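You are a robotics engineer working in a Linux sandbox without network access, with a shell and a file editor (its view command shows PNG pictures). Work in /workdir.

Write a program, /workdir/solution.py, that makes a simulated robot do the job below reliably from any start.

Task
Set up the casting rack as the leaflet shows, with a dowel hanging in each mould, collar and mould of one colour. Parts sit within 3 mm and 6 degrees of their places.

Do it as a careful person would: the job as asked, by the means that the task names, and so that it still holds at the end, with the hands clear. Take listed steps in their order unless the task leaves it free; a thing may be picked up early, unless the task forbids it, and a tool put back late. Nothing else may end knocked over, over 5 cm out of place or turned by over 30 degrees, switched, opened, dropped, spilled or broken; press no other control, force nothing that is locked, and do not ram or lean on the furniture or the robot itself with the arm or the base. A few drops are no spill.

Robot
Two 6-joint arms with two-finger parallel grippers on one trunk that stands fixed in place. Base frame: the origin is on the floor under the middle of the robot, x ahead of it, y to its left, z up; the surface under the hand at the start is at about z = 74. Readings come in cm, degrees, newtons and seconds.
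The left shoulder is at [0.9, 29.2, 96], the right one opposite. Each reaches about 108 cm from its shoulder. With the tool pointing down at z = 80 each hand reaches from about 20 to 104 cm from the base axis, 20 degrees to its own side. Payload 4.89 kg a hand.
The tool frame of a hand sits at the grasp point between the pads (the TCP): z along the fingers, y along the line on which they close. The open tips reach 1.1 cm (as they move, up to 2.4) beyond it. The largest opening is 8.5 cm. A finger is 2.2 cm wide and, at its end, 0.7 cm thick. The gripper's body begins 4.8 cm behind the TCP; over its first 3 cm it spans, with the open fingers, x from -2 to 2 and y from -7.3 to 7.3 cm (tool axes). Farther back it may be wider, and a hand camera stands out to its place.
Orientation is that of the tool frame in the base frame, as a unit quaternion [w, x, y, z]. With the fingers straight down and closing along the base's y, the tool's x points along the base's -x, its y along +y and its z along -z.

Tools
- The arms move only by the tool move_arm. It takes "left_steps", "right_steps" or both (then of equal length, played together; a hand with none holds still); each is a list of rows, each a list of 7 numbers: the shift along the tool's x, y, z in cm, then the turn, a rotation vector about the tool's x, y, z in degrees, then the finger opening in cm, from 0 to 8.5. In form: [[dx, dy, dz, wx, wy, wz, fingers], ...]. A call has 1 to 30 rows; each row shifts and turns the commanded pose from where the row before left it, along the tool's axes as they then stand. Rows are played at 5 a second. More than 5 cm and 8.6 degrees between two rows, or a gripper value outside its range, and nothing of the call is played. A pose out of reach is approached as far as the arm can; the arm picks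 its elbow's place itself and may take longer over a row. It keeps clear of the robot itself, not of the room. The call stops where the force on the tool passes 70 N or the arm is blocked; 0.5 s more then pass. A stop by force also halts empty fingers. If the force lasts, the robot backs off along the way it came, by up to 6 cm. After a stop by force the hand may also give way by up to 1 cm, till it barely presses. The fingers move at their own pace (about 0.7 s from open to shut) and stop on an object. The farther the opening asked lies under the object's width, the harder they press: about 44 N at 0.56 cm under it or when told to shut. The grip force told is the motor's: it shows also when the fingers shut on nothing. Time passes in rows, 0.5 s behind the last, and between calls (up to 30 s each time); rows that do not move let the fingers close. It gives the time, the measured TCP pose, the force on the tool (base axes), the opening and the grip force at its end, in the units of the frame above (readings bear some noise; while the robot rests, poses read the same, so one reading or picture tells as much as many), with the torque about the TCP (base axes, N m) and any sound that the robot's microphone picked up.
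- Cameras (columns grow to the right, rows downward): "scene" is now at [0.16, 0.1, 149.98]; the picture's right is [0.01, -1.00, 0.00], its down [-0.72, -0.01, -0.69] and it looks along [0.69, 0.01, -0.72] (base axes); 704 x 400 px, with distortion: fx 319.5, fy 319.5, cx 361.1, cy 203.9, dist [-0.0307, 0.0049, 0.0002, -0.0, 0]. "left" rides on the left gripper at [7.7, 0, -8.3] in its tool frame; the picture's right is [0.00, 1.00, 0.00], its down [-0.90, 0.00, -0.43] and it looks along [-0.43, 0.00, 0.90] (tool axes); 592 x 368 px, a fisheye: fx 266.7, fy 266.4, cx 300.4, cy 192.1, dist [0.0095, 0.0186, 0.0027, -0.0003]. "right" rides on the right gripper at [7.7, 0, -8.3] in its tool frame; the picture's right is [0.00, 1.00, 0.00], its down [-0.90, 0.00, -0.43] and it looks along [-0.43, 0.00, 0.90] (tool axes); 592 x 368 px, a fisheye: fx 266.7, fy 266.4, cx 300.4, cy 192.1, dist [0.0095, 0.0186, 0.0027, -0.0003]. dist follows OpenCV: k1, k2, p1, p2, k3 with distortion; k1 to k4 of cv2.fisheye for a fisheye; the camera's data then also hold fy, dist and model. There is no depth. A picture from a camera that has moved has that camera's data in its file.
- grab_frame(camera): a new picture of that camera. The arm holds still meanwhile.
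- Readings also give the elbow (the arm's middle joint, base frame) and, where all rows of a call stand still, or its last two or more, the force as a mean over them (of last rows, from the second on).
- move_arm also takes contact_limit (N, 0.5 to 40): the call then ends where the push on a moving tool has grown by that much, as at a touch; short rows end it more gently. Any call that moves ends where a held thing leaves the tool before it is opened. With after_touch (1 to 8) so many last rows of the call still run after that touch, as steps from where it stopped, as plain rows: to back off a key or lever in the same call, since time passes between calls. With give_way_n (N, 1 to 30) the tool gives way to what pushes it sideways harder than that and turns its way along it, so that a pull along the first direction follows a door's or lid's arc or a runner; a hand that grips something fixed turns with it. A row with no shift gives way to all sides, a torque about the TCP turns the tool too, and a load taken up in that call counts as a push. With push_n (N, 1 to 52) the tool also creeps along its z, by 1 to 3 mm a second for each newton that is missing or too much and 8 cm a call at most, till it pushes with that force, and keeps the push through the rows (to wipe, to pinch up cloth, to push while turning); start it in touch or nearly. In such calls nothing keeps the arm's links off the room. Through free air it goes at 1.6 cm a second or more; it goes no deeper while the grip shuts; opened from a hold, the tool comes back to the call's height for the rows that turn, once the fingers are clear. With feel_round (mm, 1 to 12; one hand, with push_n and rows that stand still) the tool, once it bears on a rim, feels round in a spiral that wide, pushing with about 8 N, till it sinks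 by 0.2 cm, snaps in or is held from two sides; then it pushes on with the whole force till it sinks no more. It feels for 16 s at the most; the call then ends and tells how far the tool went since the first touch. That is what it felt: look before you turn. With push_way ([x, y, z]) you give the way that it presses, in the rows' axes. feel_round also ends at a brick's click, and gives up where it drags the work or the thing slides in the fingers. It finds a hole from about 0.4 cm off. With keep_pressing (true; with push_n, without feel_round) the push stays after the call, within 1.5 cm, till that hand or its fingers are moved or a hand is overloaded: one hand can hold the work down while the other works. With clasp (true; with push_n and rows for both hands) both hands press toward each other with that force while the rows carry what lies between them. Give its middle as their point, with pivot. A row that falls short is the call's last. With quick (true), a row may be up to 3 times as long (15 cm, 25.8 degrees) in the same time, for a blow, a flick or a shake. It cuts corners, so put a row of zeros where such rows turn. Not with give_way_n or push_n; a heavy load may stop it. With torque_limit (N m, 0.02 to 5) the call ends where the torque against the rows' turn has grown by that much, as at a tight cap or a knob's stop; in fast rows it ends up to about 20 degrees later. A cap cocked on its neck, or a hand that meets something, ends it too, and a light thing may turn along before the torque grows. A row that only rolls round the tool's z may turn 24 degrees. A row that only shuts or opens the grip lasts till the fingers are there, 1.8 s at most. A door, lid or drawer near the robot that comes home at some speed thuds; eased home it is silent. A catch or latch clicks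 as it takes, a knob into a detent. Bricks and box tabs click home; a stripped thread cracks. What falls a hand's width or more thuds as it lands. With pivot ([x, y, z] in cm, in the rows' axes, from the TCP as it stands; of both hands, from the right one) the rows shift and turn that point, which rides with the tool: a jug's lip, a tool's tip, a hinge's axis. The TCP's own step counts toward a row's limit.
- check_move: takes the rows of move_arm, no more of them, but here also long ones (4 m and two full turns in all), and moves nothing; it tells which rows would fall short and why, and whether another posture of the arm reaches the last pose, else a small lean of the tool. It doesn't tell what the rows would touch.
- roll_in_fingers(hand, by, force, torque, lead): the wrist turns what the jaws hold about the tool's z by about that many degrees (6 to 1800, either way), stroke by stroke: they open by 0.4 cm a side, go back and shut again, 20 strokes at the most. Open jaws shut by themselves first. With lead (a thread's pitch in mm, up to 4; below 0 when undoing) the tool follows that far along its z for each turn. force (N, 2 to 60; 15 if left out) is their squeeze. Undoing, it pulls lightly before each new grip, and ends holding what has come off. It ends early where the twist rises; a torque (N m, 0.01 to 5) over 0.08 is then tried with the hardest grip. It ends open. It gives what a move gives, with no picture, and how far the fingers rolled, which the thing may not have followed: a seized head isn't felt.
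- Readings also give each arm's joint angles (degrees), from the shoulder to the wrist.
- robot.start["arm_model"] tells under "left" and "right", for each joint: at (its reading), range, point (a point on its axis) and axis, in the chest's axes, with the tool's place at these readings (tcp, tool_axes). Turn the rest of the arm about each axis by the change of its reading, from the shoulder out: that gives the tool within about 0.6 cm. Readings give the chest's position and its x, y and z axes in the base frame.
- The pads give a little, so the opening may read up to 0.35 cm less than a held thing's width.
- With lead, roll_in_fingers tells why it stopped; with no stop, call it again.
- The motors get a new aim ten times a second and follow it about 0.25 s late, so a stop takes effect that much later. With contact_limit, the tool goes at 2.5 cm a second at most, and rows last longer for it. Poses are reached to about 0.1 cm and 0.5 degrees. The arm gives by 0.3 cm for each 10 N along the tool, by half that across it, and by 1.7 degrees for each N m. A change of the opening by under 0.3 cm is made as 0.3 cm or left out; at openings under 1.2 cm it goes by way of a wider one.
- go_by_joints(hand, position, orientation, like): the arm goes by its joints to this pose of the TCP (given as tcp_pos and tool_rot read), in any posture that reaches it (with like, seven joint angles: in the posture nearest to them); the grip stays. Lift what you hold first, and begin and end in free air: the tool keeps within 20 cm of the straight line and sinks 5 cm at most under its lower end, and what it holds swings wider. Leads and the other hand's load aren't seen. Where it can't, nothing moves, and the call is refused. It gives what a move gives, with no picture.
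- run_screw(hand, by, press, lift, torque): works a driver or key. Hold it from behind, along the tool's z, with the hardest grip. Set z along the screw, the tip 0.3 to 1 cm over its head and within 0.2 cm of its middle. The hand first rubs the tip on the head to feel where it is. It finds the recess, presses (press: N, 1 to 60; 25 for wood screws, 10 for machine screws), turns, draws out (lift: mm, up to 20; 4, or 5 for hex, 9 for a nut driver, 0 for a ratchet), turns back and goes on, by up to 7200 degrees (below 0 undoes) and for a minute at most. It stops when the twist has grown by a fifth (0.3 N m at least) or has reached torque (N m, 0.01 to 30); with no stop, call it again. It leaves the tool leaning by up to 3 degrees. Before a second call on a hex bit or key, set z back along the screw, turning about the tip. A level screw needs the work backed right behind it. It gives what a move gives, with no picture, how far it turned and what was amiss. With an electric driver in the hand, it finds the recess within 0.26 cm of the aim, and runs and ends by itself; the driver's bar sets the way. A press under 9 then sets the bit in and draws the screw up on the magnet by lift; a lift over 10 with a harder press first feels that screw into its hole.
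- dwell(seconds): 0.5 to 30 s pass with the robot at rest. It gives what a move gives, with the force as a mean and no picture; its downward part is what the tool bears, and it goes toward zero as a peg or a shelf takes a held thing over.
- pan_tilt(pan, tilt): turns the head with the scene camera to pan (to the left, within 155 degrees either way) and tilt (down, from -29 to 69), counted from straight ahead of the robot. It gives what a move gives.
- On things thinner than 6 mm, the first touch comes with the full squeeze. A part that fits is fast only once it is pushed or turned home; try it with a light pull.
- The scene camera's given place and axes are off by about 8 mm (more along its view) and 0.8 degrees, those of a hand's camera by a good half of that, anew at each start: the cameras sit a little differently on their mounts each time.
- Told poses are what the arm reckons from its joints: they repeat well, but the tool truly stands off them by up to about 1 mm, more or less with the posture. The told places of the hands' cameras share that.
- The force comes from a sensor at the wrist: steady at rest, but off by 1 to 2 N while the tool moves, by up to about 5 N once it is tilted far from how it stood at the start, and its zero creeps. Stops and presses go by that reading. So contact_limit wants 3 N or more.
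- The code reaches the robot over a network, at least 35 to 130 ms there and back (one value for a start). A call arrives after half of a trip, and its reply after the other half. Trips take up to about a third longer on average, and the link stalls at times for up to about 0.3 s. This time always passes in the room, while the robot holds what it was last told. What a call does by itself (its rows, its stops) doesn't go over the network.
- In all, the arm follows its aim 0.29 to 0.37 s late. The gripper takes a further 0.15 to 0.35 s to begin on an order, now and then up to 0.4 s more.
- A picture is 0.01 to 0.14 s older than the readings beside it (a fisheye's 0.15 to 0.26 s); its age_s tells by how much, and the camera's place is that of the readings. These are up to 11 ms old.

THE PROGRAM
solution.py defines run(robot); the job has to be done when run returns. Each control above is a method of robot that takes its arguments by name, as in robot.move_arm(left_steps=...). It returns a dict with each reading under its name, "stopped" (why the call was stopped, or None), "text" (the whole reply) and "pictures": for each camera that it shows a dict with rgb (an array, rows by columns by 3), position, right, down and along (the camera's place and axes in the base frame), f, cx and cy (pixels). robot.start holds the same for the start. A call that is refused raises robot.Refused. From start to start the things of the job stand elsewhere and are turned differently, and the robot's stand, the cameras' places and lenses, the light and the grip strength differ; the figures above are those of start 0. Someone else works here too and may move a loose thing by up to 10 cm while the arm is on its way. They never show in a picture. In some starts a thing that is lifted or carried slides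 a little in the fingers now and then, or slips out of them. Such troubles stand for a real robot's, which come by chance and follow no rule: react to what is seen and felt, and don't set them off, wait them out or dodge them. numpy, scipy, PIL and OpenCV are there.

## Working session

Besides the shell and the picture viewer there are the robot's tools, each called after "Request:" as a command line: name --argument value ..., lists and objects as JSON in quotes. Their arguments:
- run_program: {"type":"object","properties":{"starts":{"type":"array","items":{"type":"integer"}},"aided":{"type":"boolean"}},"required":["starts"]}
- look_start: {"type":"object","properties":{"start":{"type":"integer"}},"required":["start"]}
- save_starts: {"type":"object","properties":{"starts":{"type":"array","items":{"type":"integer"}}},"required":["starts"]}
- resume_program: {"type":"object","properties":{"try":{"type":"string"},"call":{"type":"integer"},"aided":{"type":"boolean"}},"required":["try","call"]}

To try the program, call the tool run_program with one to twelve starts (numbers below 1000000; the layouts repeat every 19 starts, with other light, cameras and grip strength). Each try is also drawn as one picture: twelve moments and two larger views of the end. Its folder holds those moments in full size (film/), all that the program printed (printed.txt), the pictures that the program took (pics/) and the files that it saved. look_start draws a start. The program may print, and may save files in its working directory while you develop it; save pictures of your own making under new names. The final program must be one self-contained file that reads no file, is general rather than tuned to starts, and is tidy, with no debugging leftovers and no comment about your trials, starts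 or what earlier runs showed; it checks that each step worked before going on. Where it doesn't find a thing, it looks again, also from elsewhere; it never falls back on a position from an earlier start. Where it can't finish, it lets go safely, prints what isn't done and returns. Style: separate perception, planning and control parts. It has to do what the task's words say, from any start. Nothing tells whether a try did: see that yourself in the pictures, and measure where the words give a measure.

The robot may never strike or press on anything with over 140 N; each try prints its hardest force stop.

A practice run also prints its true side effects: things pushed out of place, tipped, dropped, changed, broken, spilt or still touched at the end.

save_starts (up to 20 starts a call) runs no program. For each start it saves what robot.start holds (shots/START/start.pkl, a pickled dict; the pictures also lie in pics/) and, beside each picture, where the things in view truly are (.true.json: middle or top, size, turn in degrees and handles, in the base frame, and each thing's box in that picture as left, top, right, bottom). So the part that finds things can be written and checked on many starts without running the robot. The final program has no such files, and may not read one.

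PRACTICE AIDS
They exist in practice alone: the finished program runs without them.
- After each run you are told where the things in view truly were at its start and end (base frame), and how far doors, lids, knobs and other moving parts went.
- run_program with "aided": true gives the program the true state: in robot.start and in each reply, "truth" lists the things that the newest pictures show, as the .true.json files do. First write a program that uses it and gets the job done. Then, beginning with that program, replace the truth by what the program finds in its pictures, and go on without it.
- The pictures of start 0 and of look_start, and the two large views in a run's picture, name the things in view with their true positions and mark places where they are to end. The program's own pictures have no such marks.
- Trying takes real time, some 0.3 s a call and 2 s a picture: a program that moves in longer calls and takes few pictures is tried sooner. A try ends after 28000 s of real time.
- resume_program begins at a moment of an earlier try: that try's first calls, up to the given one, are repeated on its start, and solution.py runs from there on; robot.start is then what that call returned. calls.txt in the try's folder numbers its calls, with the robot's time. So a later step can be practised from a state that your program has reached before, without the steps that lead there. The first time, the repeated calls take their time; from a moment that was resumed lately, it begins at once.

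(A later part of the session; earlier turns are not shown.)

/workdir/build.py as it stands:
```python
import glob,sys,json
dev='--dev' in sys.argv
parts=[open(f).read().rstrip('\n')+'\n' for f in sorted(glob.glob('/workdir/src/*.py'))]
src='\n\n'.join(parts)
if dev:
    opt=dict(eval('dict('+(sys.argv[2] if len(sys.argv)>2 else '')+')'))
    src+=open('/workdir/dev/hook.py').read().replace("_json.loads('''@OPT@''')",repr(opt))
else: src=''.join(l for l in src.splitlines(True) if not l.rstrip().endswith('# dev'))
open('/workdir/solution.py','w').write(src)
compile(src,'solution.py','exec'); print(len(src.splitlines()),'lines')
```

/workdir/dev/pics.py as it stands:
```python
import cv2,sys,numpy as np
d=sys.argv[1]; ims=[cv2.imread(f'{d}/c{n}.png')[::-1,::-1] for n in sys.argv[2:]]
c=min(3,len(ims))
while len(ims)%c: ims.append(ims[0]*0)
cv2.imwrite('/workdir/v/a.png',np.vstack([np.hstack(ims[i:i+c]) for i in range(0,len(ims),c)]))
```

Request:
resume_program --try "013_start27" --call 26

```text
start 27: the program ran to its end; ended at 268 s after 70 calls; force stops 0; side effects: none; picture: runs/035_start27/film.png
truly, at the start (base frame, cm): casting rack base middle [75.3, -0.2, 75.1], turned -87.0 degrees; round spirit level middle [85.2, -4.2, 74.9], turned -143.0 degrees; mould jacket middle [61.2, 24.8, 75.7], turned 79.0 degrees; silicone mould middle [72.4, -27.8, 76.4], turned 169.0 degrees; collared dowel middle [86.6, -33.6, 80.4], turned 90.0 degrees; mould jacket middle [63.8, 36.4, 75.7], turned -178.0 degrees; silicone mould middle [70.2, -39.8, 76.4], turned 167.0 degrees; collared dowel middle [86.8, -37.6, 80.4], turned 90.0 degrees; mould jacket middle [73.4, 25.4, 75.7], turned 105.0 degrees; silicone mould middle [60.5,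 -38.0, 76.4], turned -111.0 degrees; collared dowel middle [86.7, -25.0, 80.4], turned 90.0 degrees; mould jacket middle [70.9, 41.3, 75.7], turned -169.0 degrees; silicone mould middle [98.3, -39.1, 76.4], turned -150.0 degrees; collared dowel middle [86.4, -29.2, 80.4], turned 90.0 degrees; rack upright middle [100.6, 34.2, 80.0], turned 157.0 degrees; rack upright middle [85.9, 22.5, 80.0], turned 3.0 degrees
truly, at the end (base frame, cm): casting rack base middle [75.3, -0.2, 75.1], turned -87.0 degrees; round spirit level middle [76.4, -18.1, 76.5], turned 165.0 degrees; mould jacket middle [61.2, 24.8, 75.7], turned 79.0 degrees; silicone mould middle [72.4, -27.8, 76.4], turned 169.0 degrees; collared dowel middle [86.6, -33.6, 80.4], turned 90.0 degrees; mould jacket middle [63.8, 36.4, 75.7], turned -178.0 degrees; silicone mould middle [70.2, -39.8, 76.4], turned 167.0 degrees; collared dowel middle [86.8, -37.6, 80.4], turned 90.0 degrees; mould jacket middle [73.4, 25.4, 75.7], turned 105.0 degrees; silicone mould middle [60.5, -38.0, 76.4], turned -111.0 degrees; collared dowel middle [86.7, -25.0, 80.4], turned 90.0 degrees; mould jacket middle [70.9, 41.3, 75.7], turned -169.0 degrees; silicone mould middle [98.3, -39.1, 76.4], turned -150.0 degrees; collared dowel middle [86.4, -29.2, 80.4], turned 90.0 degrees; rack upright middle [100.6, 34.2, 80.0], turned 157.0 degrees; rack upright middle [85.9, 22.5, 80.0], turned 3.0 degrees
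[0] LAY spirit level [60.4 16.  75.4] ('left', np.float64(7.9), 2.8)
[4]    seen [ 0.08 -0.06  0.  ] e0.89 p0.96 n72
[6]    seen [-0.07  0.01  0.  ] e0.86 p0.58 n46
[7]    grip 2.8 2.75 [ 0.8 -1.3 -0.2]
[9]    scores [0.96 0.93 0.89 0.61]
[9]    held [ 0.    0.    0.12  0.03  0.06 -0.  ] e0.82 p0.42 n59
[9]    error [0.12 0.03 0.03]
[10]    lowered 0 0 0.12 [-0.1  0.4  2.5]
[12]    verify [-0.03  0.4   0.  ] e0.80 p0.88 n66
[13] LAY spirit level [66.3 17.2 75.4] ('right', np.float64(1.6), 1.8)
[17]    seen [-0.14  0.14  0.  ] e0.76 p0.96 n57
[19]    seen [0.06 0.09 0.  ] e0.76 p0.96 n47
[21]    grip 1.8 1.79 [ 0.5 -0.6  0.6]
[23]    scores [0.86 0.81 0.8  0.8 ]
[23]    held [-0.   -0.02  0.01 -0.01  0.02 -0.06] e0.73 p0.96 n23
[23]    error [0.05 0.01 0.03]
[24]    lowered 0 0 -0.06 [ 0.1 -0.5  1. ]
[26]    verify [0.15 0.07 0.  ] e0.68 p0.96 n47
Looking again: laid.
[36]    merit spirit level 1.27
[36]   find [('spirit level', array([66.4, 16.3, 75.4]), 90)] []
[36] spirit level [62. 18. 75.] left 1.4 1.8 [66. 16. 77.  3. -2.  0.] 0.0
[38]    seen [0.01 0.09 0.  ] e0.64 p0.96 n55
[40]    seen [ 0.05 -0.07  0.  ] e0.85 p0.96 n43
[42]    grip 1.8 1.79 [ 0.1 -0.1 -0.2]
[44]    scores [0.9  0.86 0.79 0.75]
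[44]    held [-0.   -0.04  0.05 -0.01 -0.01 -0.07] e0.82 p0.96 n19
[44]    error [0.06 0.09 0.08]
[45]    lowered 0 0 0.03 [ 0.  -0.1  0.9]
[47]    verify [ 0.18 -0.03  0.  ] e0.86 p0.96 n56
Looking again: the spirit level had to be set down on the way.
[48] spirit level False left 4.9 2.8 [ 62.  15.  77. -91. -40.  -0.] 0.34
Looking again: the spirit level isn't where it was.
[57]    merit spirit level 1.28
[57]   find [('spirit level', array([61.9, 17. , 75.4]), 90)] []
[58] spirit level False right 5.5 2.8 [ 62.  15.  77. -90. -40.  -0.] 0.34
[61]    seen [-0.05  0.14  0.  ] e0.58 p0.96 n66
[63]    seen [ 0.02 -0.06  0.  ] e0.90 p0.96 n66
[64]    grip 2.8 2.8 [ 0.5  2.2 -1.1]
[67]    scores [0.94 0.92 0.9  0.92]
[67]    held [-0.02  0.02  0.01 -0.07  0.    0.  ] e0.89 p0.96 n60
[67]    rack [ 0.35 -0.03  0.  ] -0.61 e0.88 p0.98 n101
[67]    error [0.16 0.05 0.21]
[68]    lowered 0 0 0.53 [-1.6  0.9  2.5]
[70]    rack [-0.03  0.    0.  ] 0.05 e0.84 p0.98 n78
[70]    verify [ 0.13 -0.17  0.  ] e0.90 p0.50 n46
Stopped: enough
real time 291 cpu 32 calls 70
```

```bash
cd /workdir; python3 build.py --dev "odds={'spirit level':.5,'jacket':.25,'mould':.25,'upright':.35,'bar':.8,'dowel':.3},seed=1"
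```

```text
2473 lines
```

Request:
run_program --starts '[34,35]'

```text
start 34: the program ran to its end; ended at 893 s after 266 calls; force stops 0; side effects: none; picture: runs/036_start34/film.png
truly, at the start (base frame, cm): casting rack base middle [75.6, 3.3, 75.1], turned -89.0 degrees; round spirit level middle [53.3, -0.1, 74.9], turned 103.0 degrees; mould jacket middle [55.6, 26.4, 75.7], turned -118.0 degrees; silicone mould middle [55.0, -29.3, 76.4], turned 63.0 degrees; collared dowel middle [80.1, -30.4, 80.4], turned 87.0 degrees; mould jacket middle [57.9, 34.5, 75.7], turned 110.0 degrees; silicone mould middle [87.6, -30.7, 76.4], turned 178.0 degrees; collared dowel middle [80.0, -34.4, 80.4], turned 87.0 degrees; mould jacket middle [60.2, 43.1, 75.7], turned -72.0 degrees; silicone mould middle [62.2, -39.3, 76.4], turned -99.0 degrees; collared dowel middle [80.7, -21.8, 80.4], turned 87.0 degrees; mould jacket middle [93.6, 34.1, 75.7], turned 116.0 degrees; silicone mould middle [68.6, -27.0, 76.4], turned 131.0 degrees; collared dowel middle [80.2, -26.0, 80.4], turned 87.0 degrees; rack upright middle [66.3, 28.2, 80.0], turned 92.0 degrees; rack upright middle [72.8, 38.1, 80.0], turned 178.0 degrees
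truly, at the end (base frame, cm): casting rack base middle [75.6, 3.3, 75.1], turned -89.0 degrees; round spirit level middle [76.0, -14.7, 76.5], turned 84.0 degrees; mould jacket middle [75.6, 2.2, 77.0], turned -133.0 degrees; silicone mould middle [75.2, 15.7, 77.7], turned 93.0 degrees; collared dowel middle [80.1, -30.4, 80.4], turned 87.0 degrees; mould jacket middle [75.8, -4.7, 77.0], turned 80.0 degrees; silicone mould middle [75.5, 9.0, 77.7], turned -145.0 degrees; collared dowel middle [80.0, -34.4, 80.4], turned 87.0 degrees; mould jacket middle [75.5, 9.0, 77.0], turned -102.0 degrees; silicone mould middle [75.7, 2.2, 77.7], turned -70.0 degrees; collared dowel middle [80.7, -21.8, 80.4], turned 87.0 degrees; mould jacket middle [75.2, 15.7, 77.0], turned 101.0 degrees; silicone mould middle [75.8, -4.7, 77.7], turned 146.0 degrees; collared dowel middle [80.2, -26.0, 80.4], turned 87.0 degrees; rack upright middle [75.9, -10.1, 80.7], turned 92.0 degrees; rack upright middle [75.1, 21.2, 80.7], turned -88.0 degrees
  0.02  0.  ] 0.03 e0.98 p0.96 n225
[177]    verify [0.07 0.02 0.  ] e0.92 p0.93 n68
[177] upright False left 0.6 3.6 [73. 38. 83. -2. -0.  0.] 0.0
[179]    seen [ 0.04 -0.02  0.  ] e0.90 p0.98 n86
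[181]    seen [ 0.04 -0.    0.  ] e0.91 p0.98 n86
[182]    grip 3.6 3.61 [0.6 0.4 0.6]
[183] DROP upright 0.4 [70.7 34.7 81. ]
Looking again: the upright slipped out of the fingers.
[192]    merit upright 1.42
[192]    glint 45.7 13
[192]    glint 2.5 25
[192]   find [('upright', array([73.7, 27.1, 75.8]), 89)] []
[192] upright [57. 33. 76.] left 0.2 1.8 [ 74.  27.  77. -34.   1.   0.] 0.0
[194]    seen [ 0.04 -0.01  0.  ] e0.68 p0.98 n81
[196]    seen [ 0.02 -0.04  0.  ] e0.88 p0.98 n78
[198]    grip 1.8 1.79 [ 0.2 -0.1 -0.2]
[200]    scores [0.95 0.94 0.85 0.82]
[200]    held [ 0.02  0.    0.01  0.66 -0.09  0.07] e0.90 p0.98 n63
[200]    error [0.03 0.04 0.12]
[201]    lowered 0 0 -0.09 [0.2 0.  0.6]
[203]    verify [ 0.05 -0.01  0.  ] e0.84 p0.98 n78
Looking again: the upright had to be set down on the way.
[204] upright False left 4.8 1.8 [ 66.  33.  77.   0. -40.  -0.] 0.0
[206]    seen [-0.12  0.01  0.  ] e0.90 p0.98 n60
[208]    seen [-0.02 -0.01  0.  ] e0.91 p0.98 n54
[209]    grip 1.8 1.79 [-0.9  2.3  0.1]
[211]    scores [1.01 0.97 0.94 0.94]
[211]    held [ 0.01 -0.07  0.   -0.01  0.06  0.01] e0.94 p0.98 n46
[211]    rack [ 0.08 -0.06  0.  ] 0.16 e0.94 p0.97 n94
[211]    error [0.16 0.13 0.03]
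[212]    lowered 0 0 0.1 [-0.4 -1.2  0.2]
[214]    rack [-0.06  0.03  0.  ] -0.08 e0.90 p0.95 n39
[214]    verify [ 0.06 -0.03  0.  ] e0.96 p0.98 n66
[214] bar False left 0.3 3.0 [ 60.   0.  78. -94.   0.  -3.] 0.0
[216]    seen [ 0.01 -0.08  0.  ] e0.97 p0.99 n156
[218]    seen [0.01 0.02 0.  ] e0.96 p0.98 n78
[219]    grip 3.0 3.04 [0.1 0.  0.2]
[220] DROP bar 0.79 [71.7  6.  88.7]
Looking again: the bar slipped out of the fingers.
[229]    merit bar 1.3
[229]   find [('bar', array([67.4,  5.9, 75.5]), 88)] []
Looking again: no way was found to bring the bar to its place.
[235]   find [('upright', array([75.2, 21.2, 80.7]), 0)] ['bar']
[243]   find [('upright', array([75.2, 21.2, 80.7]), 0)] ['bar']
[249]   find [('upright', array([75.2, 21.2, 80.7]), 0)] ['bar']
[257]   find [('upright', array([75.2, 21.2, 80.7]), 0)] ['bar']
[265]    merit bar 1.02
[265]   find [('bar', array([68.3,  5.9, 76.4]), 4)] []
Stopped: no way was found to bring the bar to its place.
Not done: bar, purple dowel, yellow dowel, pink dowel, teal dowel.
real time 1253 cpu 150 calls 266

start 35: the program ran to its end; ended at 831 s after 246 calls; force stops 0; side effects: none; picture: runs/036_start35/film.png
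truly, at the start (base frame, cm): casting rack base middle [67.9, 2.8, 75.1], turned -89.0 degrees; round spirit level middle [84.5, -41.0, 74.9], turned 81.0 degrees; mould jacket middle [53.5, 18.6, 75.7], turned -91.0 degrees; silicone mould middle [56.0, -38.1, 76.4], turned -49.0 degrees; collared dowel middle [74.8, -32.0, 80.4], turned 96.0 degrees; mould jacket middle [52.2, 39.6, 75.7], turned -159.0 degrees; silicone mould middle [65.2, -26.4, 76.4], turned -166.0 degrees; collared dowel middle [75.4, -36.0, 80.4], turned 96.0 degrees; mould jacket middle [54.9, 28.3, 75.7], turned -80.0 degrees; silicone mould middle [83.2, -30.3, 76.4], turned -19.0 degrees; collared dowel middle [74.1, -23.4, 80.4], turned 96.0 degrees; mould jacket middle [84.6, 29.7, 75.7], turned 70.0 degrees; silicone mould middle [47.8, -9.0, 76.4], turned -97.0 degrees; collared dowel middle [74.2, -27.6, 80.4], turned 96.0 degrees; rack upright middle [87.1, 41.4, 80.0], turned -77.0 degrees; rack upright middle [66.9, 39.3, 80.0], turned -34.0 degrees
truly, at the end (base frame, cm): casting rack base middle [67.9, 2.8, 75.1], turned -89.0 degrees; round spirit level middle [68.1, -15.2, 76.5], turned 96.0 degrees; mould jacket middle [67.8, 8.5, 77.0], turned -93.0 degrees; silicone mould middle [67.6, 15.4, 77.7], turned -4.0 degrees; collared dowel middle [74.8, -32.0, 80.4], turned 96.0 degrees; mould jacket middle [68.0, 1.7, 77.0], turned 157.0 degrees; silicone mould middle [67.8, 8.5, 77.7], turned -136.0 degrees; collared dowel middle [75.4, -36.0, 80.4], turned 96.0 degrees; mould jacket middle [68.1, -5.1, 77.0], turned -109.0 degrees; silicone mould middle [67.9, 1.7, 77.7], turned 11.0 degrees; collared dowel middle [74.1, -23.4, 80.4], turned 96.0 degrees; mould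 jacket middle [67.7, 15.4, 77.0], turned -16.0 degrees; silicone mould middle [68.1, -5.2, 77.7], turned -82.0 degrees; collared dowel middle [74.2, -27.6, 80.4], turned 96.0 degrees; rack upright middle [68.1, -10.6, 80.7], turned -90.0 degrees; rack upright middle [61.0, -9.0, 75.9], turned 9.0 degrees

[180]    grip 4.8 4.8 [ 0.6 -0.1  0.6]
[183]    scores [0.87 0.86 0.85 0.84]
[183]    held [-0.01  0.01  0.    0.05 -0.03  0.  ] e0.79 p0.98 n100
[183]    rack [ 0.02 -0.03  0.  ] 0.01 e0.99 p0.99 n208
[183]    support [-0.06 -0.05  0.  ] e0.84 p0.95 n48
[183]    error [0.07 0.04 0.15]
[184]    lowered 0 0 -0.04 [0.3 0.1 1. ]
[186]    rack [-0.03  0.01  0.  ] 0.01 e0.97 p0.99 n197
[186]    support None None
[186]    verify [-0.01  0.04  0.  ] e0.85 p0.98 n88
[187] teal mould False left 0.0 4.8 [ 48.  -9.  80. -60.  -0.   0.] 0.0
[190]    seen [0.1  0.02 0.  ] e0.87 p0.98 n101
[192]    seen [ 0.02 -0.01  0.  ] e0.83 p0.98 n109
[193]    grip 4.8 4.83 [ 0.3 -0.2  0.5]
[195]    scores [0.9  0.86 0.84 0.87]
[195]    held [ 0.04  0.04 -0.    0.05 -0.11 -0.  ] e0.84 p0.98 n103
[195]    rack [ 0.09 -0.01  0.  ] -0.14 e0.97 p0.98 n148
[195]    support [0.02 0.02 0.  ] e0.83 p0.95 n45
[195]    error [0.07 0.02 0.08]
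[196]    lowered 0 0 0.03 [ 0.4 -0.3  0.4]
[198]    rack [0.01 0.   0.  ] -0.0 e0.97 p0.98 n150
[198]    support None None
[198]    verify [ 0.02 -0.06  0.  ] e0.90 p0.98 n88
[198] upright False left 0.3 3.6 [ 67.  39.  83. -33.  -0.   0.] 0.0
[200]    seen [ 0. -0.  0.] e0.85 p0.98 n86
[202]    seen [ 0.05 -0.02  0.  ] e0.90 p0.98 n86
[203]    grip 3.6 3.6 [ 0.2 -0.4  0.7]
[205] DROP upright 0.77 [61.8  1.  84. ]
Looking again: the upright slipped out of the fingers.
[215]   find [('jacket', array([67.7, 15.5, 77. ]), 0)] ['upright']
[224]    merit upright 1.31
[224]    glint 57.3 46
[224]    glint 1.4 48
[224]   find [('upright', array([61.1, -9. , 75.8]), 90)] []
[225] upright False left 0.5 1.8 [87. 41. 84. 14. 10.  0.] 0.0
[227]    seen [-0.1   0.03  0.  ] e0.87 p0.98 n82
[229]    seen [0.05 0.01 0.  ] e0.93 p0.98 n82
[230]    grip 1.8 1.79 [ 0.8 -1.   0.5]
[234]    scores [0.93 0.96 0.91 0.83]
[234]    held [0.01 0.05 0.   1.2  0.14 0.02] e0.92 p0.94 n57
[234]    rack [-0.01 -0.    0.  ] 0.05 e0.97 p0.98 n197
[234]    error [0.4  0.13 0.13]
[235]    lowered 0 0 0.03 [ 0.4 -1.2  1. ]
[237]    rack [0.01 0.01 0.  ] 0.05 e0.98 p0.96 n223
[237]    verify [0.06 0.   0.  ] e0.89 p0.93 n68
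Looking again: no way was found to bring the upright to its place.
[245]    merit upright 1.32
[245]    glint 0.8 25
[245]    glint 74.9 25
[245]   find [('upright', array([61.1, -9. , 75.8]), 90)] []
Stopped: no way was found to bring the upright to its place.
Not done: upright, bar, purple dowel, yellow dowel, pink dowel, teal dowel.
real time 1141 cpu 134 calls 246
```

View /workdir/runs/036_start34/film.png

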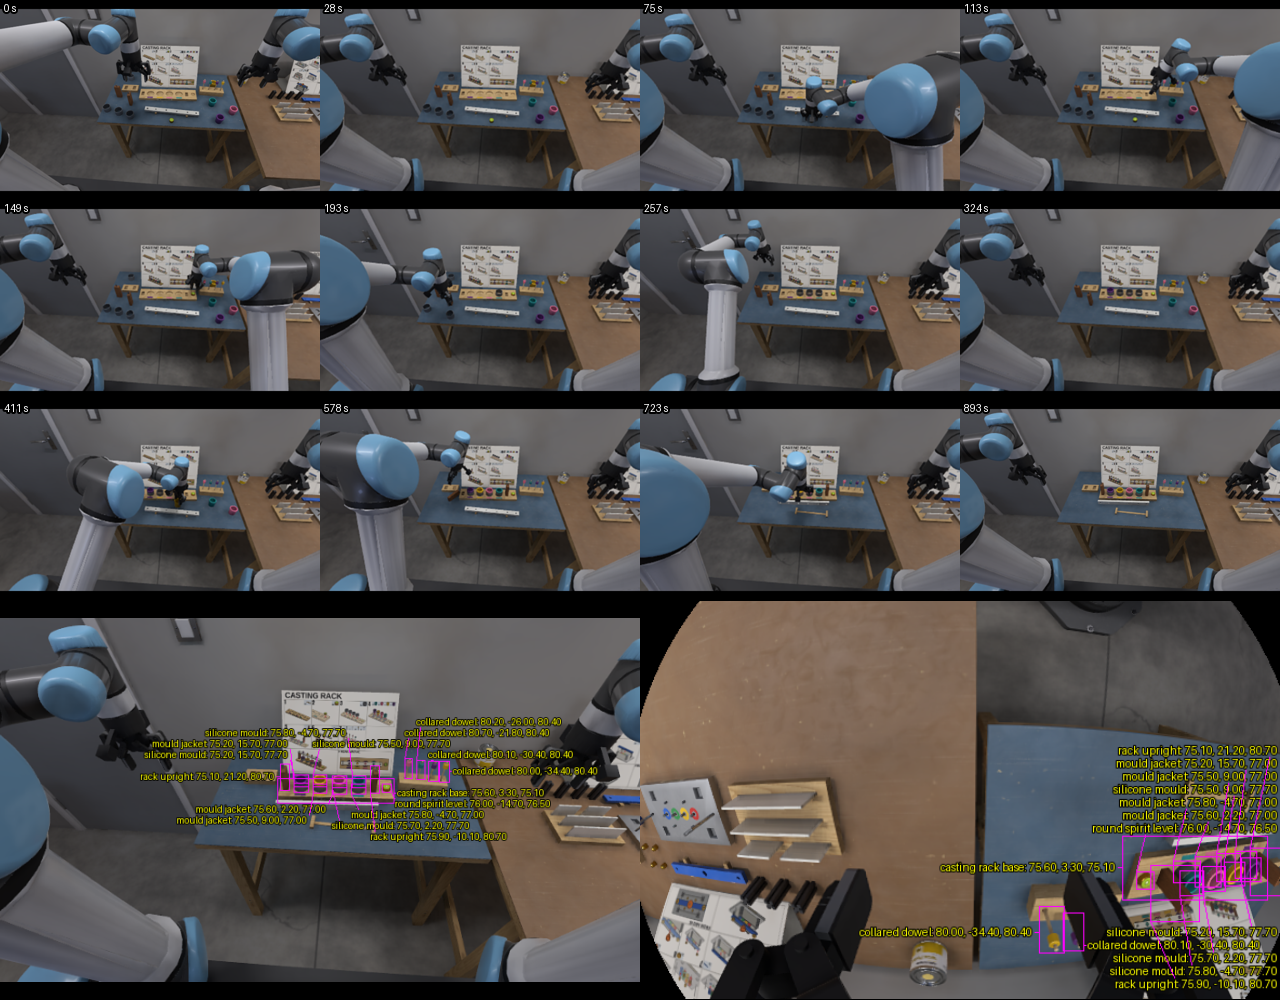

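View /workdir/runs/036_start35/film.png

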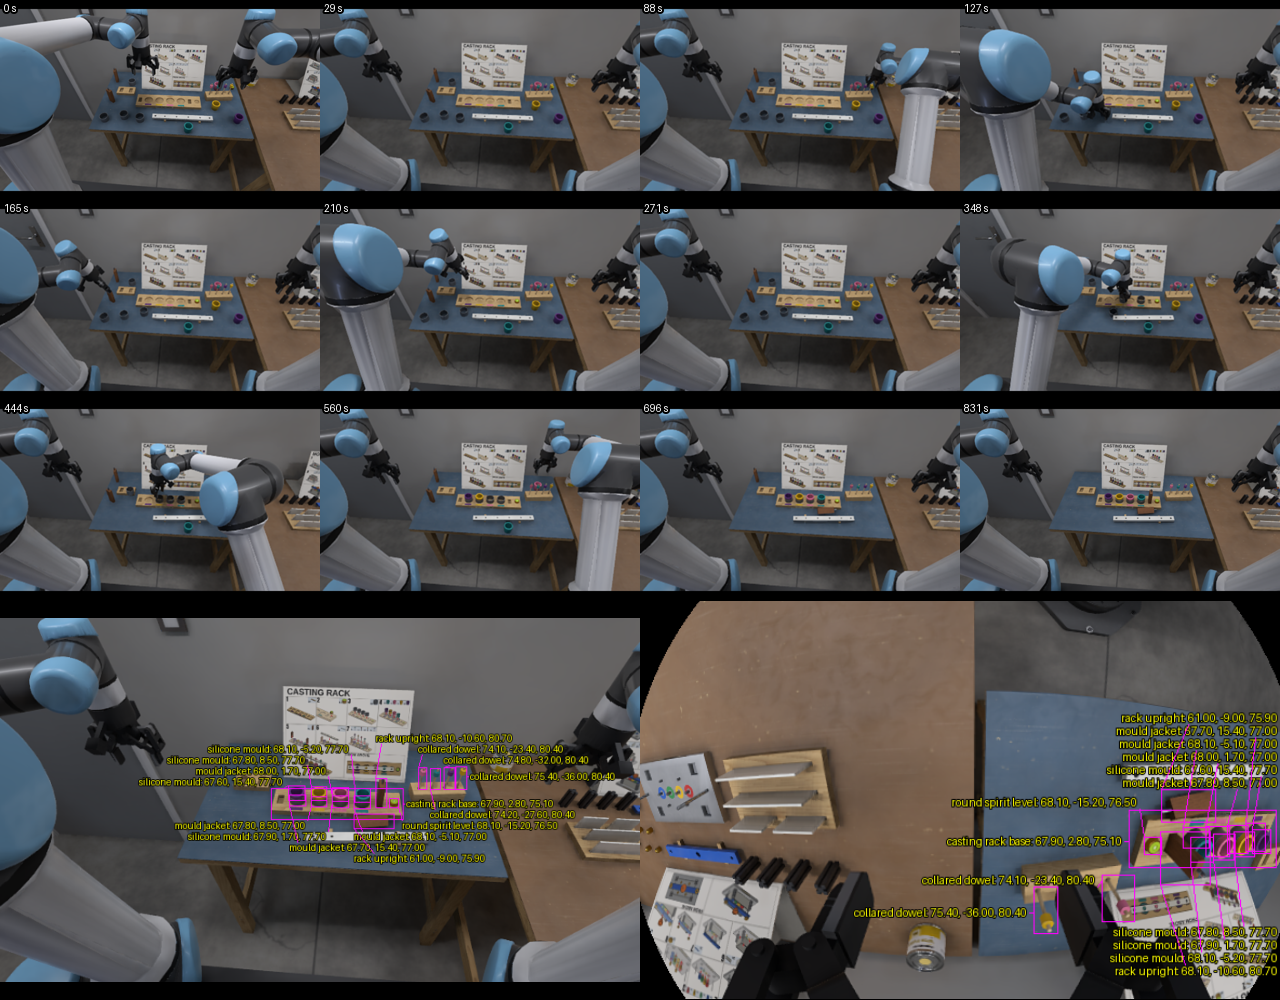

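```bash
cd /workdir; cat dev/q.sh; bash dev/q.sh runs/036_start34 runs/036_start35 | cut -c1-160; cat dev/t7.py
```

```text
#!/bin/bash
# short form: only picks, setbacks, taps and large in-hand changes
python3 - "$@" <<'P'
import sys,re
for d in sys.argv[1:]:
    print('==',d); line=''
    for l in open(d+'/printed.txt'):
        l=re.sub(r' +',' ',l.rstrip()).replace('[ ','[').replace(' ]',']')
        m=re.match(r'\[(\d+)\] (\w+)(.*)',l)
        if not m:
            if re.match(r'Look|Stop|Not|While|The|real|Trace| File|\w*Error',l): print(line); line=''; print(l[:150])
            continue
        n,k,r=m.groups(); nums=[float(x) for x in re.findall(r'-?\d+\.?\d*(?:e-?\d+)?',r)]
        if k in('scores','rack','support','error','inspect','grip','band','merit'):
            if k=='rack' and ('None' in r or max(map(abs,nums[:2]))>.15): line+=f' RACK{n}{r[:24]}'
            if k=='grip' and abs(nums[0]-nums[1])>.15: line+=f' GRIP{nums[:2]}'
        elif k=='seen':
            if 'None' in r or max(map(abs,nums[:2]))>.3 or nums[3]<.7: line+=f' seen{n}{r}'
        elif k=='held':
            if max(map(abs,nums[:3]))>.15 or nums[6]<.75: line+=f' held{n}{r[:-10]}'
        elif k=='lowered': line+=f' L{nums[2]}'+(f'@{nums[0]},{nums[1]}' if nums[0] or nums[1] else '')
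        elif k=='verify':
            if 'None' in r or max(map(abs,nums[:2]))>.2 or nums[3]<.75: line+=f' verify{n}{r}'
        elif k=='stop': line+=f' STOP{n}{r[:70]}'
        else:
            if line: print(line)
            line=f'[{n}] {k}{r}'.replace(' False','').replace('. ',' ').replace('.]',']').replace('] 0.0',']')[:150]
    print(line)
P
== runs/036_start34
[26] survey [75.62 3.26 74] -88.5 ['purple', 'yellow', 'pink', 'teal'] []
[26] spirit level right 0.1 2.8 [53 -0 77 0 -0 0]
[33] DROP spirit level 0.25 [54 -1.7 75.9]
Looking again: the spirit level slipped out of the fingers.
[44] find [('spirit level', array([54 , -2.2, 74.9]), 0)] []
[44] spirit level right 0.2 2.8 [54 -2 77 -30 -0 0] L0.01
[56] jacket left 0.0 4.95 [58 34 78 15 -0 0] L0.04
[67] jacket left 0.1 4.95 [56 26 78 -45 -0 0] L0.07
[77] jacket left 0.1 4.95 [60 43 78 -30 -0 0] L0.07
[88] jacket left 0.3 4.95 [93 34 78 -30 10 0] L0.01
[98] purple mould left 0.3 4.8 [55 -29 80 -75 10 -0] L0.06
[110] yellow mould right 0.9 4.8 [88 -31 80 15 -0 0]
[117] DROP yellow mould 0.74 [66.8 -4 77.4]
Looking again: the yellow mould slipped out of the fingers.
[129] find [('yellow mould', array([66.7, -3.9, 76.4]), 0)] []
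[129] yellow mould left 0.1 4.8 [67 -4 80 -60 -0 0] L0.05
[140] pink mould right 0.1 4.8 [62 -39 80 15 -0 0] L-0.01
[151] teal mould right 0.1 4.8 [69 -27 80 30 -0 0] L-0.0
[163] upright left 0.5 1.8 [66 28 84 2 10 0] L1.84 L1.96@-0.15,0.0 L0.61@0.15,0.0 L0.58@9.0,9.0
[177] upright left 0.6 3.6 [73 38 83 -2 -0 0]
[183] DROP upright 0.4 [70.7 34.7 81]
Looking again: the upright slipped out of the fingers.
[192] glint 45.7 13
[192] glint 2.5 25
[192] find [('upright', array([73.7, 27.1, 75.8]), 89)] []
[192] upright [57 33 76] left 0.2 1.8 [74 27 77 -34 1 0] seen194 [0.04 -0.01 0.] e0.68 p0.98 n81 L-0.09
Looking again: the upright had to be set down on the way.
[204] upright left 4.8 1.8 [66 33 77 0 -40 -0] L0.1
[214] bar left 0.3 3.0 [60 0 78 -94 0 -3]
[220] DROP bar 0.79 [71.7 6 88.7]
Looking again: the bar slipped out of the fingers.
[229] find [('bar', array([67.4, 5.9, 75.5]), 88)] []
Looking again: no way was found to bring the bar to its place.
[235] find [('upright', array([75.2, 21.2, 80.7]), 0)] ['bar']
[243] find [('upright', array([75.2, 21.2, 80.7]), 0)] ['bar']
[249] find [('upright', array([75.2, 21.2, 80.7]), 0)] ['bar']
[257] find [('upright', array([75.2, 21.2, 80.7]), 0)] ['bar']
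[265] find [('bar', array([68.3, 5.9, 76.4]), 4)] []
Stopped: no way was found to bring the bar to its place.

Not done: bar, purple dowel, yellow dowel, pink dowel, teal dowel.

real time 1253 cpu 150 calls 266

== runs/036_start35
[26] survey [67.89 2.87 74] -89.28 ['purple', 'yellow', 'pink', 'teal'] []
[26] spirit level right 0.1 2.8 [85 -41 77 0 -0 0] L-0.01
[38] jacket left 0.0 4.95 [54 19 78 -15 -0 0] seen42 [0.54 0.43 0.] e0.56 p0.89 n102 GRIP[4.95, 3.71]
Looking again: the jacket wasn't gripped.
[51] find [('bar', array([55.3, -5.9, 76]), 1)] ['jacket']
[57] find [('bar', array([55.3, -5.9, 76]), 1)] ['jacket']
[63] find [('bar', array([55.3, -5.9, 76]), 1)] ['jacket']
[71] find [('bar', array([55.3, -5.9, 76]), 1)] ['jacket']
[78] find [('bar', array([55.3, -5.9, 76]), 1)] ['jacket']
[87] find [('bar', array([55.3, -5.9, 76]), 1)] ['jacket']
[88] jacket right 0.1 4.95 [55 28 78 45 -0 0] L-0.03
[101] jacket left 0.1 4.95 [52 40 78 -15 -0 0] L0.04
[113] jacket left 0.1 4.95 [85 30 78 -45 -0 0]
[119] DROP jacket 0.35 [74.3 28.5 81.8]
Looking again: the jacket slipped out of the fingers.
[128] find [('jacket', array([73.5, 28.4, 77.6]), 1)] []
[129] jacket right 0.1 4.95 [58 11 78 45 -0 0] L-0.05
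[142] jacket left 3.0 4.95 [73 28 80 30 31 -0] L-0.06
[153] purple mould right 0.0 4.8 [56 -38 80 0 -0 0] L-0.02
[164] yellow mould right 0.0 4.8 [65 -26 80 15 -0 0] L-0.0
[175] pink mould right 0.4 4.8 [83 -30 80 15 -0 0] L-0.04
[187] teal mould left 0.0 4.8 [48 -9 80 -60 -0 0] L0.03
[198] upright left 0.3 3.6 [67 39 83 -33 -0 0]
[205] DROP upright 0.77 [61.8 1 84]
Looking again: the upright slipped out of the fingers.
[215] find [('jacket', array([67.7, 15.5, 77]), 0)] ['upright']
[224] glint 57.3 46
[224] glint 1.4 48
[224] find [('upright', array([61.1, -9 , 75.8]), 90)] []
[225] upright left 0.5 1.8 [87 41 84 14 10 0] L0.03
Looking again: no way was found to bring the upright to its place.
[245] glint 0.8 25
[245] glint 74.9 25
[245] find [('upright', array([61.1, -9 , 75.8]), 90)] []
Stopped: no way was found to bring the upright to its place.

Not done: upright, bar, purple dowel, yellow dowel, pink dowel, teal dowel.

real time 1141 cpu 134 calls 246

# planner on fallen parts: usage RUN seed
from lib import *
import lib,gzip,re
def states(d): return sorted(int(re.findall(r'state(\d+)',f)[0]) for f in glob.glob(d+'/state*.gz'))
def load(d,n): return lib._thaw(pickle.load(gzip.open(f'{d}/state{n}.gz')),{})[0]
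def simulate(sc,part):
    pl=Planner(sc); out=[]
    for step in range(4):
        seats=[s for s in sc.due_seats() if (s.shape,s.colour)==(part.shape,part.colour)][:1]
        m=pl.next_move(seats)
        if not m: return out+['NONE']
        place,t=m; p=t.part
        tool=p.pose*t.grip
        tips = tool.to_world(pad_corners(t.width))[:, 2].min(); over = p.skin[:, 2].max() + 1.5 - tips
        hover = risen(tool,max(TABLE_Z + TRAVEL_HEIGHT - tips, over))
        tag=f"{'' if p is part else '('+str(p)+')'}{t.hand[0]}{t.cost:.0f}w{t.width}/{angle_between(tool.R[:,2],-EZ):.0f}"
        if not pl.route(t.hand,tool_pose(52,48*SIDES[t.hand],30),hover,t.opening,None): return out+[tag,'NOROUTE-take']
        ld=Load(p,t.width,t.grip); target=place.target(sc.base)*Pose.flat(0,0,0,t.twist)
        drawn=risen(tool,3.6 if p.shape is DOWEL and p.standing else PARTING)
        h2=(target*t.grip).shifted((place.depth+3)*EZ)
        tag+=f">{angle_between(h2.R[:,2],-EZ):.0f}{'S' if isinstance(place,Seat) else 'tilt%.0f'%target.tilt}"+(f' short{t.shortfall:.1f}' if t.shortfall>.05 else '')
        if not pl.low_route(t.hand,drawn,h2,t.width,ld):
            tag+=' FLAT'
            if not pl.route(t.hand,drawn,h2,t.width,ld): return out+[tag,'NOROUTE-put']
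        out.append(tag); p.pose=target
        if isinstance(place,Seat): return out
    return out+['LOOP']
if __name__=='__main__':
    d=sys.argv[1]; rng=np.random.default_rng(int(sys.argv[2])); only=sys.argv[3:] 
    for n in states(d):
        sc=load(d,n); seat=sc.due_seats()[0]
        if only and not any(o in seat.shape.name for o in only): continue
        parts=sc.loose(seat.shape,seat.colour)
        if not parts: continue
        part=parts[0]
        for other in parts[1:]: other.colour='x'
        rests=[r for r in fallen_rests(part.shape) if r.to_world(part.shape.skin)[:,2].min()<1]+([resting(BAR,STANDING)] if part.shape is BAR else [])
        for _ in range(200):
            rest=rests[rng.integers(len(rests))]
            a=rng.random(); c=a*part.middle+(1-a)*(sc.base.pose*seat.place).p+rng.normal(0,5,3)
            pose=Pose.flat(c[0],c[1],TABLE_Z,rng.random()*360 if part.shape is not BAR else 90+rng.normal(0,20))*rest; b=part.at(pose)
            if gaps(b.skin,sc.bodies(part)).min()>0.1 and sc.on_table(b.skin).all() and sc.clutter.distance(b.skin).min()>0: break
        part.pose=pose; t=time.time()
        r=simulate(sc,part)
        print(n,part,b.middle[:2].round(),'tilt',round(pose.tilt),'gap %.1f'%gaps(b.skin,[x for x in sc.bodies(part)],9).min(),r,'%.0fs'%(time.time()-t),flush=True)
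```

```bash
cd /workdir; sed -n 28,75p runs/036_start35/printed.txt | cut -c1-150; ls runs/036_start35/c{4,5}?.png; rm -f v/a.png; python3 dev/pics.py runs/036_start35 $(ls runs/036_start35/c{4,5}?.png | sed 's/.*c\([0-9]*\).png/\1/' | head -9)
```

```text
[37]    verify [-0.03 -0.04  0.  ] e0.89 p0.96 n54
[38] jacket False left 0.0 4.95 [ 54.  19.  78. -15.  -0.   0.] 0.0
[40]    seen [-0.02  0.01  0.  ] e0.87 p0.92 n101
[42]    seen [0.54 0.43 0.  ] e0.56 p0.89 n102
[44]    grip 4.95 3.71 [-0.4 -0.2 -0.2]
Looking again: the jacket wasn't gripped.
[51]   find [('bar', array([55.3, -5.9, 76. ]), 1)] ['jacket']
[57]   find [('bar', array([55.3, -5.9, 76. ]), 1)] ['jacket']
[63]   find [('bar', array([55.3, -5.9, 76. ]), 1)] ['jacket']
[71]   find [('bar', array([55.3, -5.9, 76. ]), 1)] ['jacket']
[78]   find [('bar', array([55.3, -5.9, 76. ]), 1)] ['jacket']
[87]   find [('bar', array([55.3, -5.9, 76. ]), 1)] ['jacket']
[88] jacket False right 0.1 4.95 [55. 28. 78. 45. -0.  0.] 0.0
[91]    seen [-0.11  0.    0.  ] e0.88 p0.92 n102
[93]    seen [0.04 0.03 0.  ] e0.88 p0.85 n103
[94]    grip 4.95 4.99 [-0.3 -0.2  0.7]
[97]    scores [0.93 0.86 0.84 0.86]
[97]    held [-0.01  0.01 -0.   -0.14 -0.17  0.  ] e0.86 p0.98 n97
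[97]    rack [ 0.01 -0.01  0.  ] -0.0 e0.98 p0.99 n268
[97]    error [0.05 0.08 0.03]
[98]    lowered 0 0 -0.03 [0.  0.  0.8]
[100]    rack [-0.04  0.01  0.  ] 0.02 e0.99 p0.99 n283
[100]    verify [ 0.05 -0.01  0.  ] e0.87 p0.98 n82
[101] jacket False left 0.1 4.95 [ 52.  40.  78. -15.  -0.   0.] 0.0
[103]    seen [-0.04  0.03  0.  ] e0.85 p0.95 n101
[105]    seen [-0.    0.01  0.  ] e0.92 p0.98 n101
[107]    grip 4.95 4.99 [ 0.1 -0.4 -0.1]
[110]    scores [0.83 0.78 0.8  0.79]
[110]    held [-0.01 -0.02 -0.    0.24 -0.08 -0.  ] e0.77 p0.98 n97
[110]    rack [ 0.1  -0.01  0.  ] -0.13 e0.96 p0.98 n127
[110]    error [0.05 0.04 0.07]
[111]    lowered 0 0 0.04 [ 0.1 -0.2  0.6]
[113]    rack [-0.04 -0.    0.  ] 0.01 e0.95 p0.99 n149
[113]    verify [0.09 0.03 0.  ] e0.78 p0.93 n82
[113] jacket False left 0.1 4.95 [ 85.  30.  78. -45.  -0.   0.] 0.0
[115]    seen [0.01 0.04 0.  ] e0.90 p0.98 n101
[117]    seen [-0.02 -0.02  0.  ] e0.79 p0.98 n101
[118]    grip 4.95 4.93 [0.2 0.  0.1]
[119] DROP jacket 0.35 [74.3 28.5 81.8]
Looking again: the jacket slipped out of the fingers.
[128]    merit jacket 1.36
[128]    merit jacket 1.26
[128]   find [('jacket', array([73.5, 28.4, 77.6]), 1)] []
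[129] jacket False right 0.1 4.95 [58. 11. 78. 45. -0.  0.] 0.0
[132]    seen [-0.02  0.03  0.  ] e0.93 p0.98 n89
[134]    seen [ 0.01 -0.01  0.  ] e0.87 p0.97 n84
[135]    grip 4.95 4.96 [0.2 0.1 0.8]
[137]    scores [0.92 0.85 0.83 0.85]
runs/036_start35/c40.png
runs/036_start35/c42.png
runs/036_start35/c47.png
runs/036_start35/c49.png
runs/036_start35/c51.png
runs/036_start35/c53.png
runs/036_start35/c55.png
runs/036_start35/c57.png
runs/036_start35/c59.png
```

View /workdir/v/a.png

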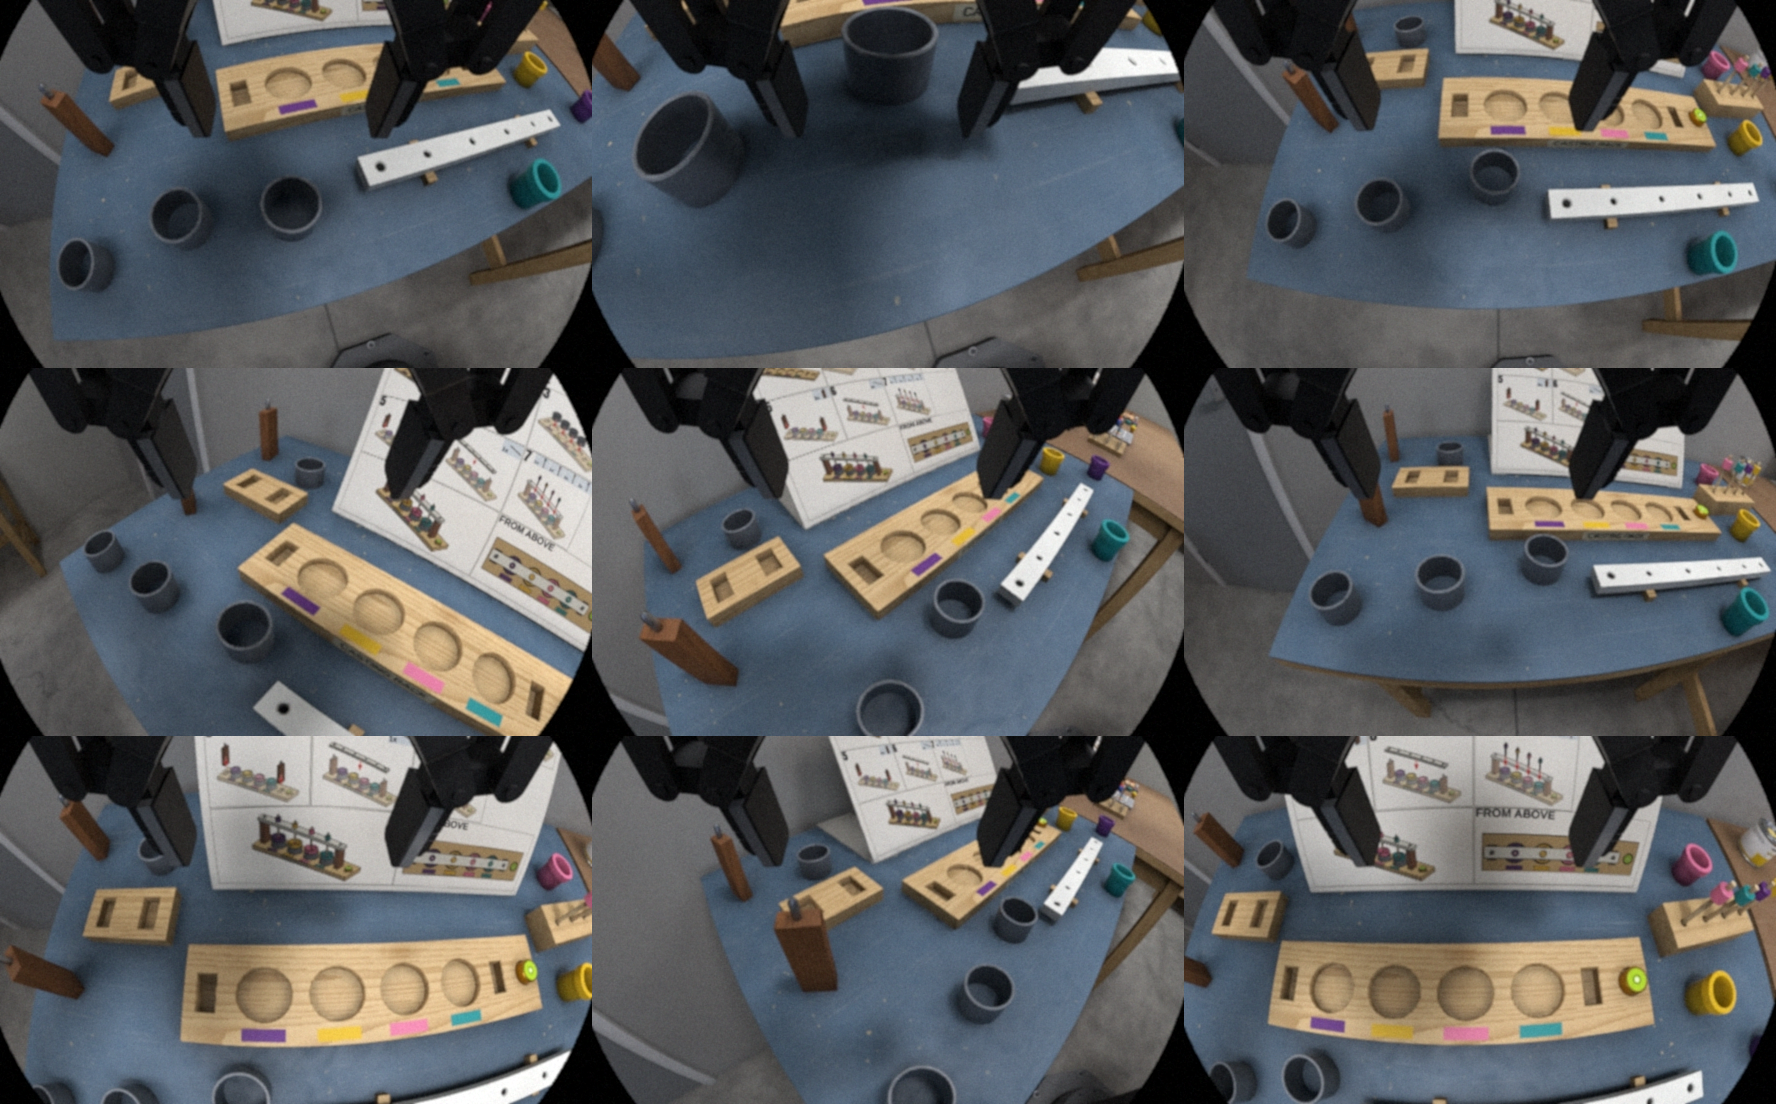

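```bash
cd /workdir; cat dev/lib.py; cat dev/t11.py; cat dev/r.py
```

```text
import glob,pickle,time,sys,os
_src=''.join(open(f).read()+'\n\n' for f in sorted(glob.glob(os.environ.get('SRC','/workdir/src')+'/*.py')))
_src+=open('/workdir/dev/hook.py').read().replace("_json.loads('''@OPT@''')",'{}')+'\ndef checkpoint(job): pass\n'
open('/workdir/dev/_all.py','w').write(_src)
import time as _t; _t.sleep=lambda s:None
exec(compile(_src,'/workdir/dev/_all.py','exec'))
PAL=dict(table=(200,120,60),grey=(60,60,60),neutral=(130,130,130),pine=(120,200,240),board=(90,120,150),walnut=(20,40,140),lime=(0,255,0),yellow=(0,230,255),teal=(180,180,0),purple=(160,0,120),pink=(180,100,255),white=(255,255,255),unseen=(0,0,0))
def labimg(v): return np.array([PAL[m] for m in MATERIALS],np.uint8)[v.labels][::-1,::-1]
def overlay(v,bodies,sc=2,around=None,size=150,others=None):
    im=cv2.resize(np.clip(v.image[...,::-1],0,255).astype(np.uint8),None,fx=sc,fy=sc,interpolation=cv2.INTER_CUBIC)
    for b in bodies:
        p,u,n=v.outline(b,[o for o in (bodies if others is None else others) if o is not b])
        if not len(u): continue
        off,w=v.nearest_edges(u,n,2,b.materials)
        for a,o,ww in zip(u,off,w): cv2.circle(im,tuple(np.round((a+.5)*sc-.5).astype(int).tolist()),1,(0,255,0) if ww>.3 and abs(o)<1 else (0,0,255),-1)
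    if around is not None:
        x,y=(v.project(np.array(around,float))*sc).astype(int); h=int(size*sc/2)
        x=np.clip(x,0,im.shape[1]); y=np.clip(y,0,im.shape[0])
        im=cv2.copyMakeBorder(im,h,h,h,h,0)[y:y+2*h,x:x+2*h]
    return np.ascontiguousarray(im[::-1,::-1])
def tile(ims,cols,path='/workdir/v/a.png'):
    h=max(i.shape[0] for i in ims); w=max(i.shape[1] for i in ims)
    ims=[cv2.copyMakeBorder(np.ascontiguousarray(i),0,h-i.shape[0],0,w-i.shape[1],0) for i in ims]
    while len(ims)%cols: ims.append(ims[0]*0)
    cv2.imwrite(path,np.vstack([np.hstack(ims[i:i+cols]) for i in range(0,len(ims),cols)]))
def log(*a): print(f"[{getattr(sys.modules['lib'],'NCALL',0)}]",*a)
def ev(body, view, others):
    if not body: return None
    e = evidence(body, [view], others); return f"e{e.edges:.2f} p{e.paint:.2f} n{e.count}"
class End(BaseException): pass
class Replay:
    """feeds a recorded try to the present code, up to call `until`"""
    class Refused(Exception): pass
    def __init__(s,d,until=10**9):
        s.d=d; s.start,s.calls=pickle.load(open(d+'/calls.pkl','rb')); s.n=0; s.until=until; _OPT.clear(); _OPT.update(s.start.get('opt',{})); exec(_OPT.get('exec',''),globals())
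    def picture(s,n):
        r=s.calls[n-1][2]; c=list(r['pictures'])[0]
        if os.path.exists(f'{s.d}/c{n}.png'): return c,dict(r['pictures'][c],rgb=cv2.imread(f'{s.d}/c{n}.png')[...,::-1].copy())
        fs=sorted([f for f in glob.glob(s.d+'/pics/*.png') if '/000_' not in f],key=lambda f:int(os.path.basename(f).split('_')[0]))
        k=sum(x[0]=='grab_frame' for x in s.calls[:n-1])
        return c,dict(r['pictures'][c],rgb=cv2.imread(fs[k])[...,::-1].copy())
    def _next(s,name):
        if s.n>=min(s.until,len(s.calls)): raise End()
        nm,kw,r=s.calls[s.n]
        if nm!=name: print('replay diverged at',s.n+1,name,nm); raise End()
        s.n+=1; sys.modules['lib'].NCALL=s.n
        if nm=='grab_frame': c,p=s.picture(s.n); r=dict(r,pictures={c:p})
        return r
    def move_arm(s,**kw): return s._next('move_arm')
    def grab_frame(s,**kw): return s._next('grab_frame')
# search offline: RUN state-run state-n shape colour pics...
from t7 import *
def views_of(d,state,ns):
    st=lib._thaw(pickle.load(gzip.open(state)),{}); cams=dict(zip(HANDS,[s[0] for s in st[1:]])); R=Replay(d); vs=[]
    for n in ns:
        c,p=R.picture(n); v=View(p,cams[c],R.calls[n-2][2][c+'_grip_width']); v.n=n; vs.append(v)
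    return st[0],vs
def trace():
  for nm in ('guesses','dowel_guesses','seat_guesses'):
    def g(self,chart,*a,g0=getattr(lib.Scene,nm),nm=nm):
        r=g0(self,chart,*a)
        for s,b in r:
            o=self.bodies(); e=evidence(b,best_views(b,getattr(chart,'views',chart),o,4),o)
            if s or os.environ.get('ALL'): print('  ',nm,b,b.middle.round(1),round(b.pose.tilt),np.round(e,2),round(s,2),self.borne(b))
        return r
    setattr(lib.Scene,nm,g)
if __name__=='__main__':
    d,state,name=sys.argv[1:4]; ns=[int(x) for x in sys.argv[4:]]
    sc,vs=views_of(d,state,ns); trace()
    sc.forget([p for p in sc.parts if str(p)==name and not p.seat][0]); t=time.time()
    sc.search(Chart(vs,*AREA),1.0); p=sc.parts[-1]; print(p,p.middle.round(2),p.pose.tilt,sc.missing(),time.time()-t)
    tile([overlay(v,[p],sc=1,others=sc.bodies()) for v in vs],3)
# replay a try up to a call; shows overlays of the evidence() calls made on the listed pictures
from lib import *
import lib
def replay(d,until,show=(),quiet=True):
    R=Replay(d,until); seen={}
    ev0=lib.evidence; V0=lib.View
    class V(V0):
        def __init__(s,*a): V0.__init__(s,*a); s.n=R.n; views[R.n]=s if (R.n in show or not show) else None
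    views={}
    lib.View=V
    def evs(body,vs,others):
        e=ev0(body,vs,others)
        if len(vs)==1 and vs[0].n in show: seen.setdefault(vs[0].n,[]).append((body.at(body.pose),[o.at(o.pose) for o in others],e))
        return e
    lib.evidence=evs
    if quiet: lib.log=lambda *a:None
    job=Job(R)
    try: job.do()
    except (End,GiveUp,Setback) as e: print('end',R.n,repr(e))
    lib.evidence=ev0; lib.View=V0
    return job,views,seen
if __name__=='__main__':
    d=sys.argv[1]; show=[int(x) for x in sys.argv[2:]]
    job,views,seen=replay(d,max(show),show); ims=[]
    for n in show:
        bs={}
        for b,o,e in seen.get(n,[]):
            print(n,b,np.round(e,2),b.pose.p.round(2),round(b.pose.tilt,1)); bs.setdefault((b.shape,b.colour),(b,o))
        v=views[n]; im=overlay(v,[],sc=1.25)
        for b,o in bs.values():
            x=overlay(v,[b],sc=1.25,others=o); m=(x!=overlay(v,[],sc=1.25)).any(-1); im[m]=x[m]
        ims.append(im)
    tile(ims,2)
```

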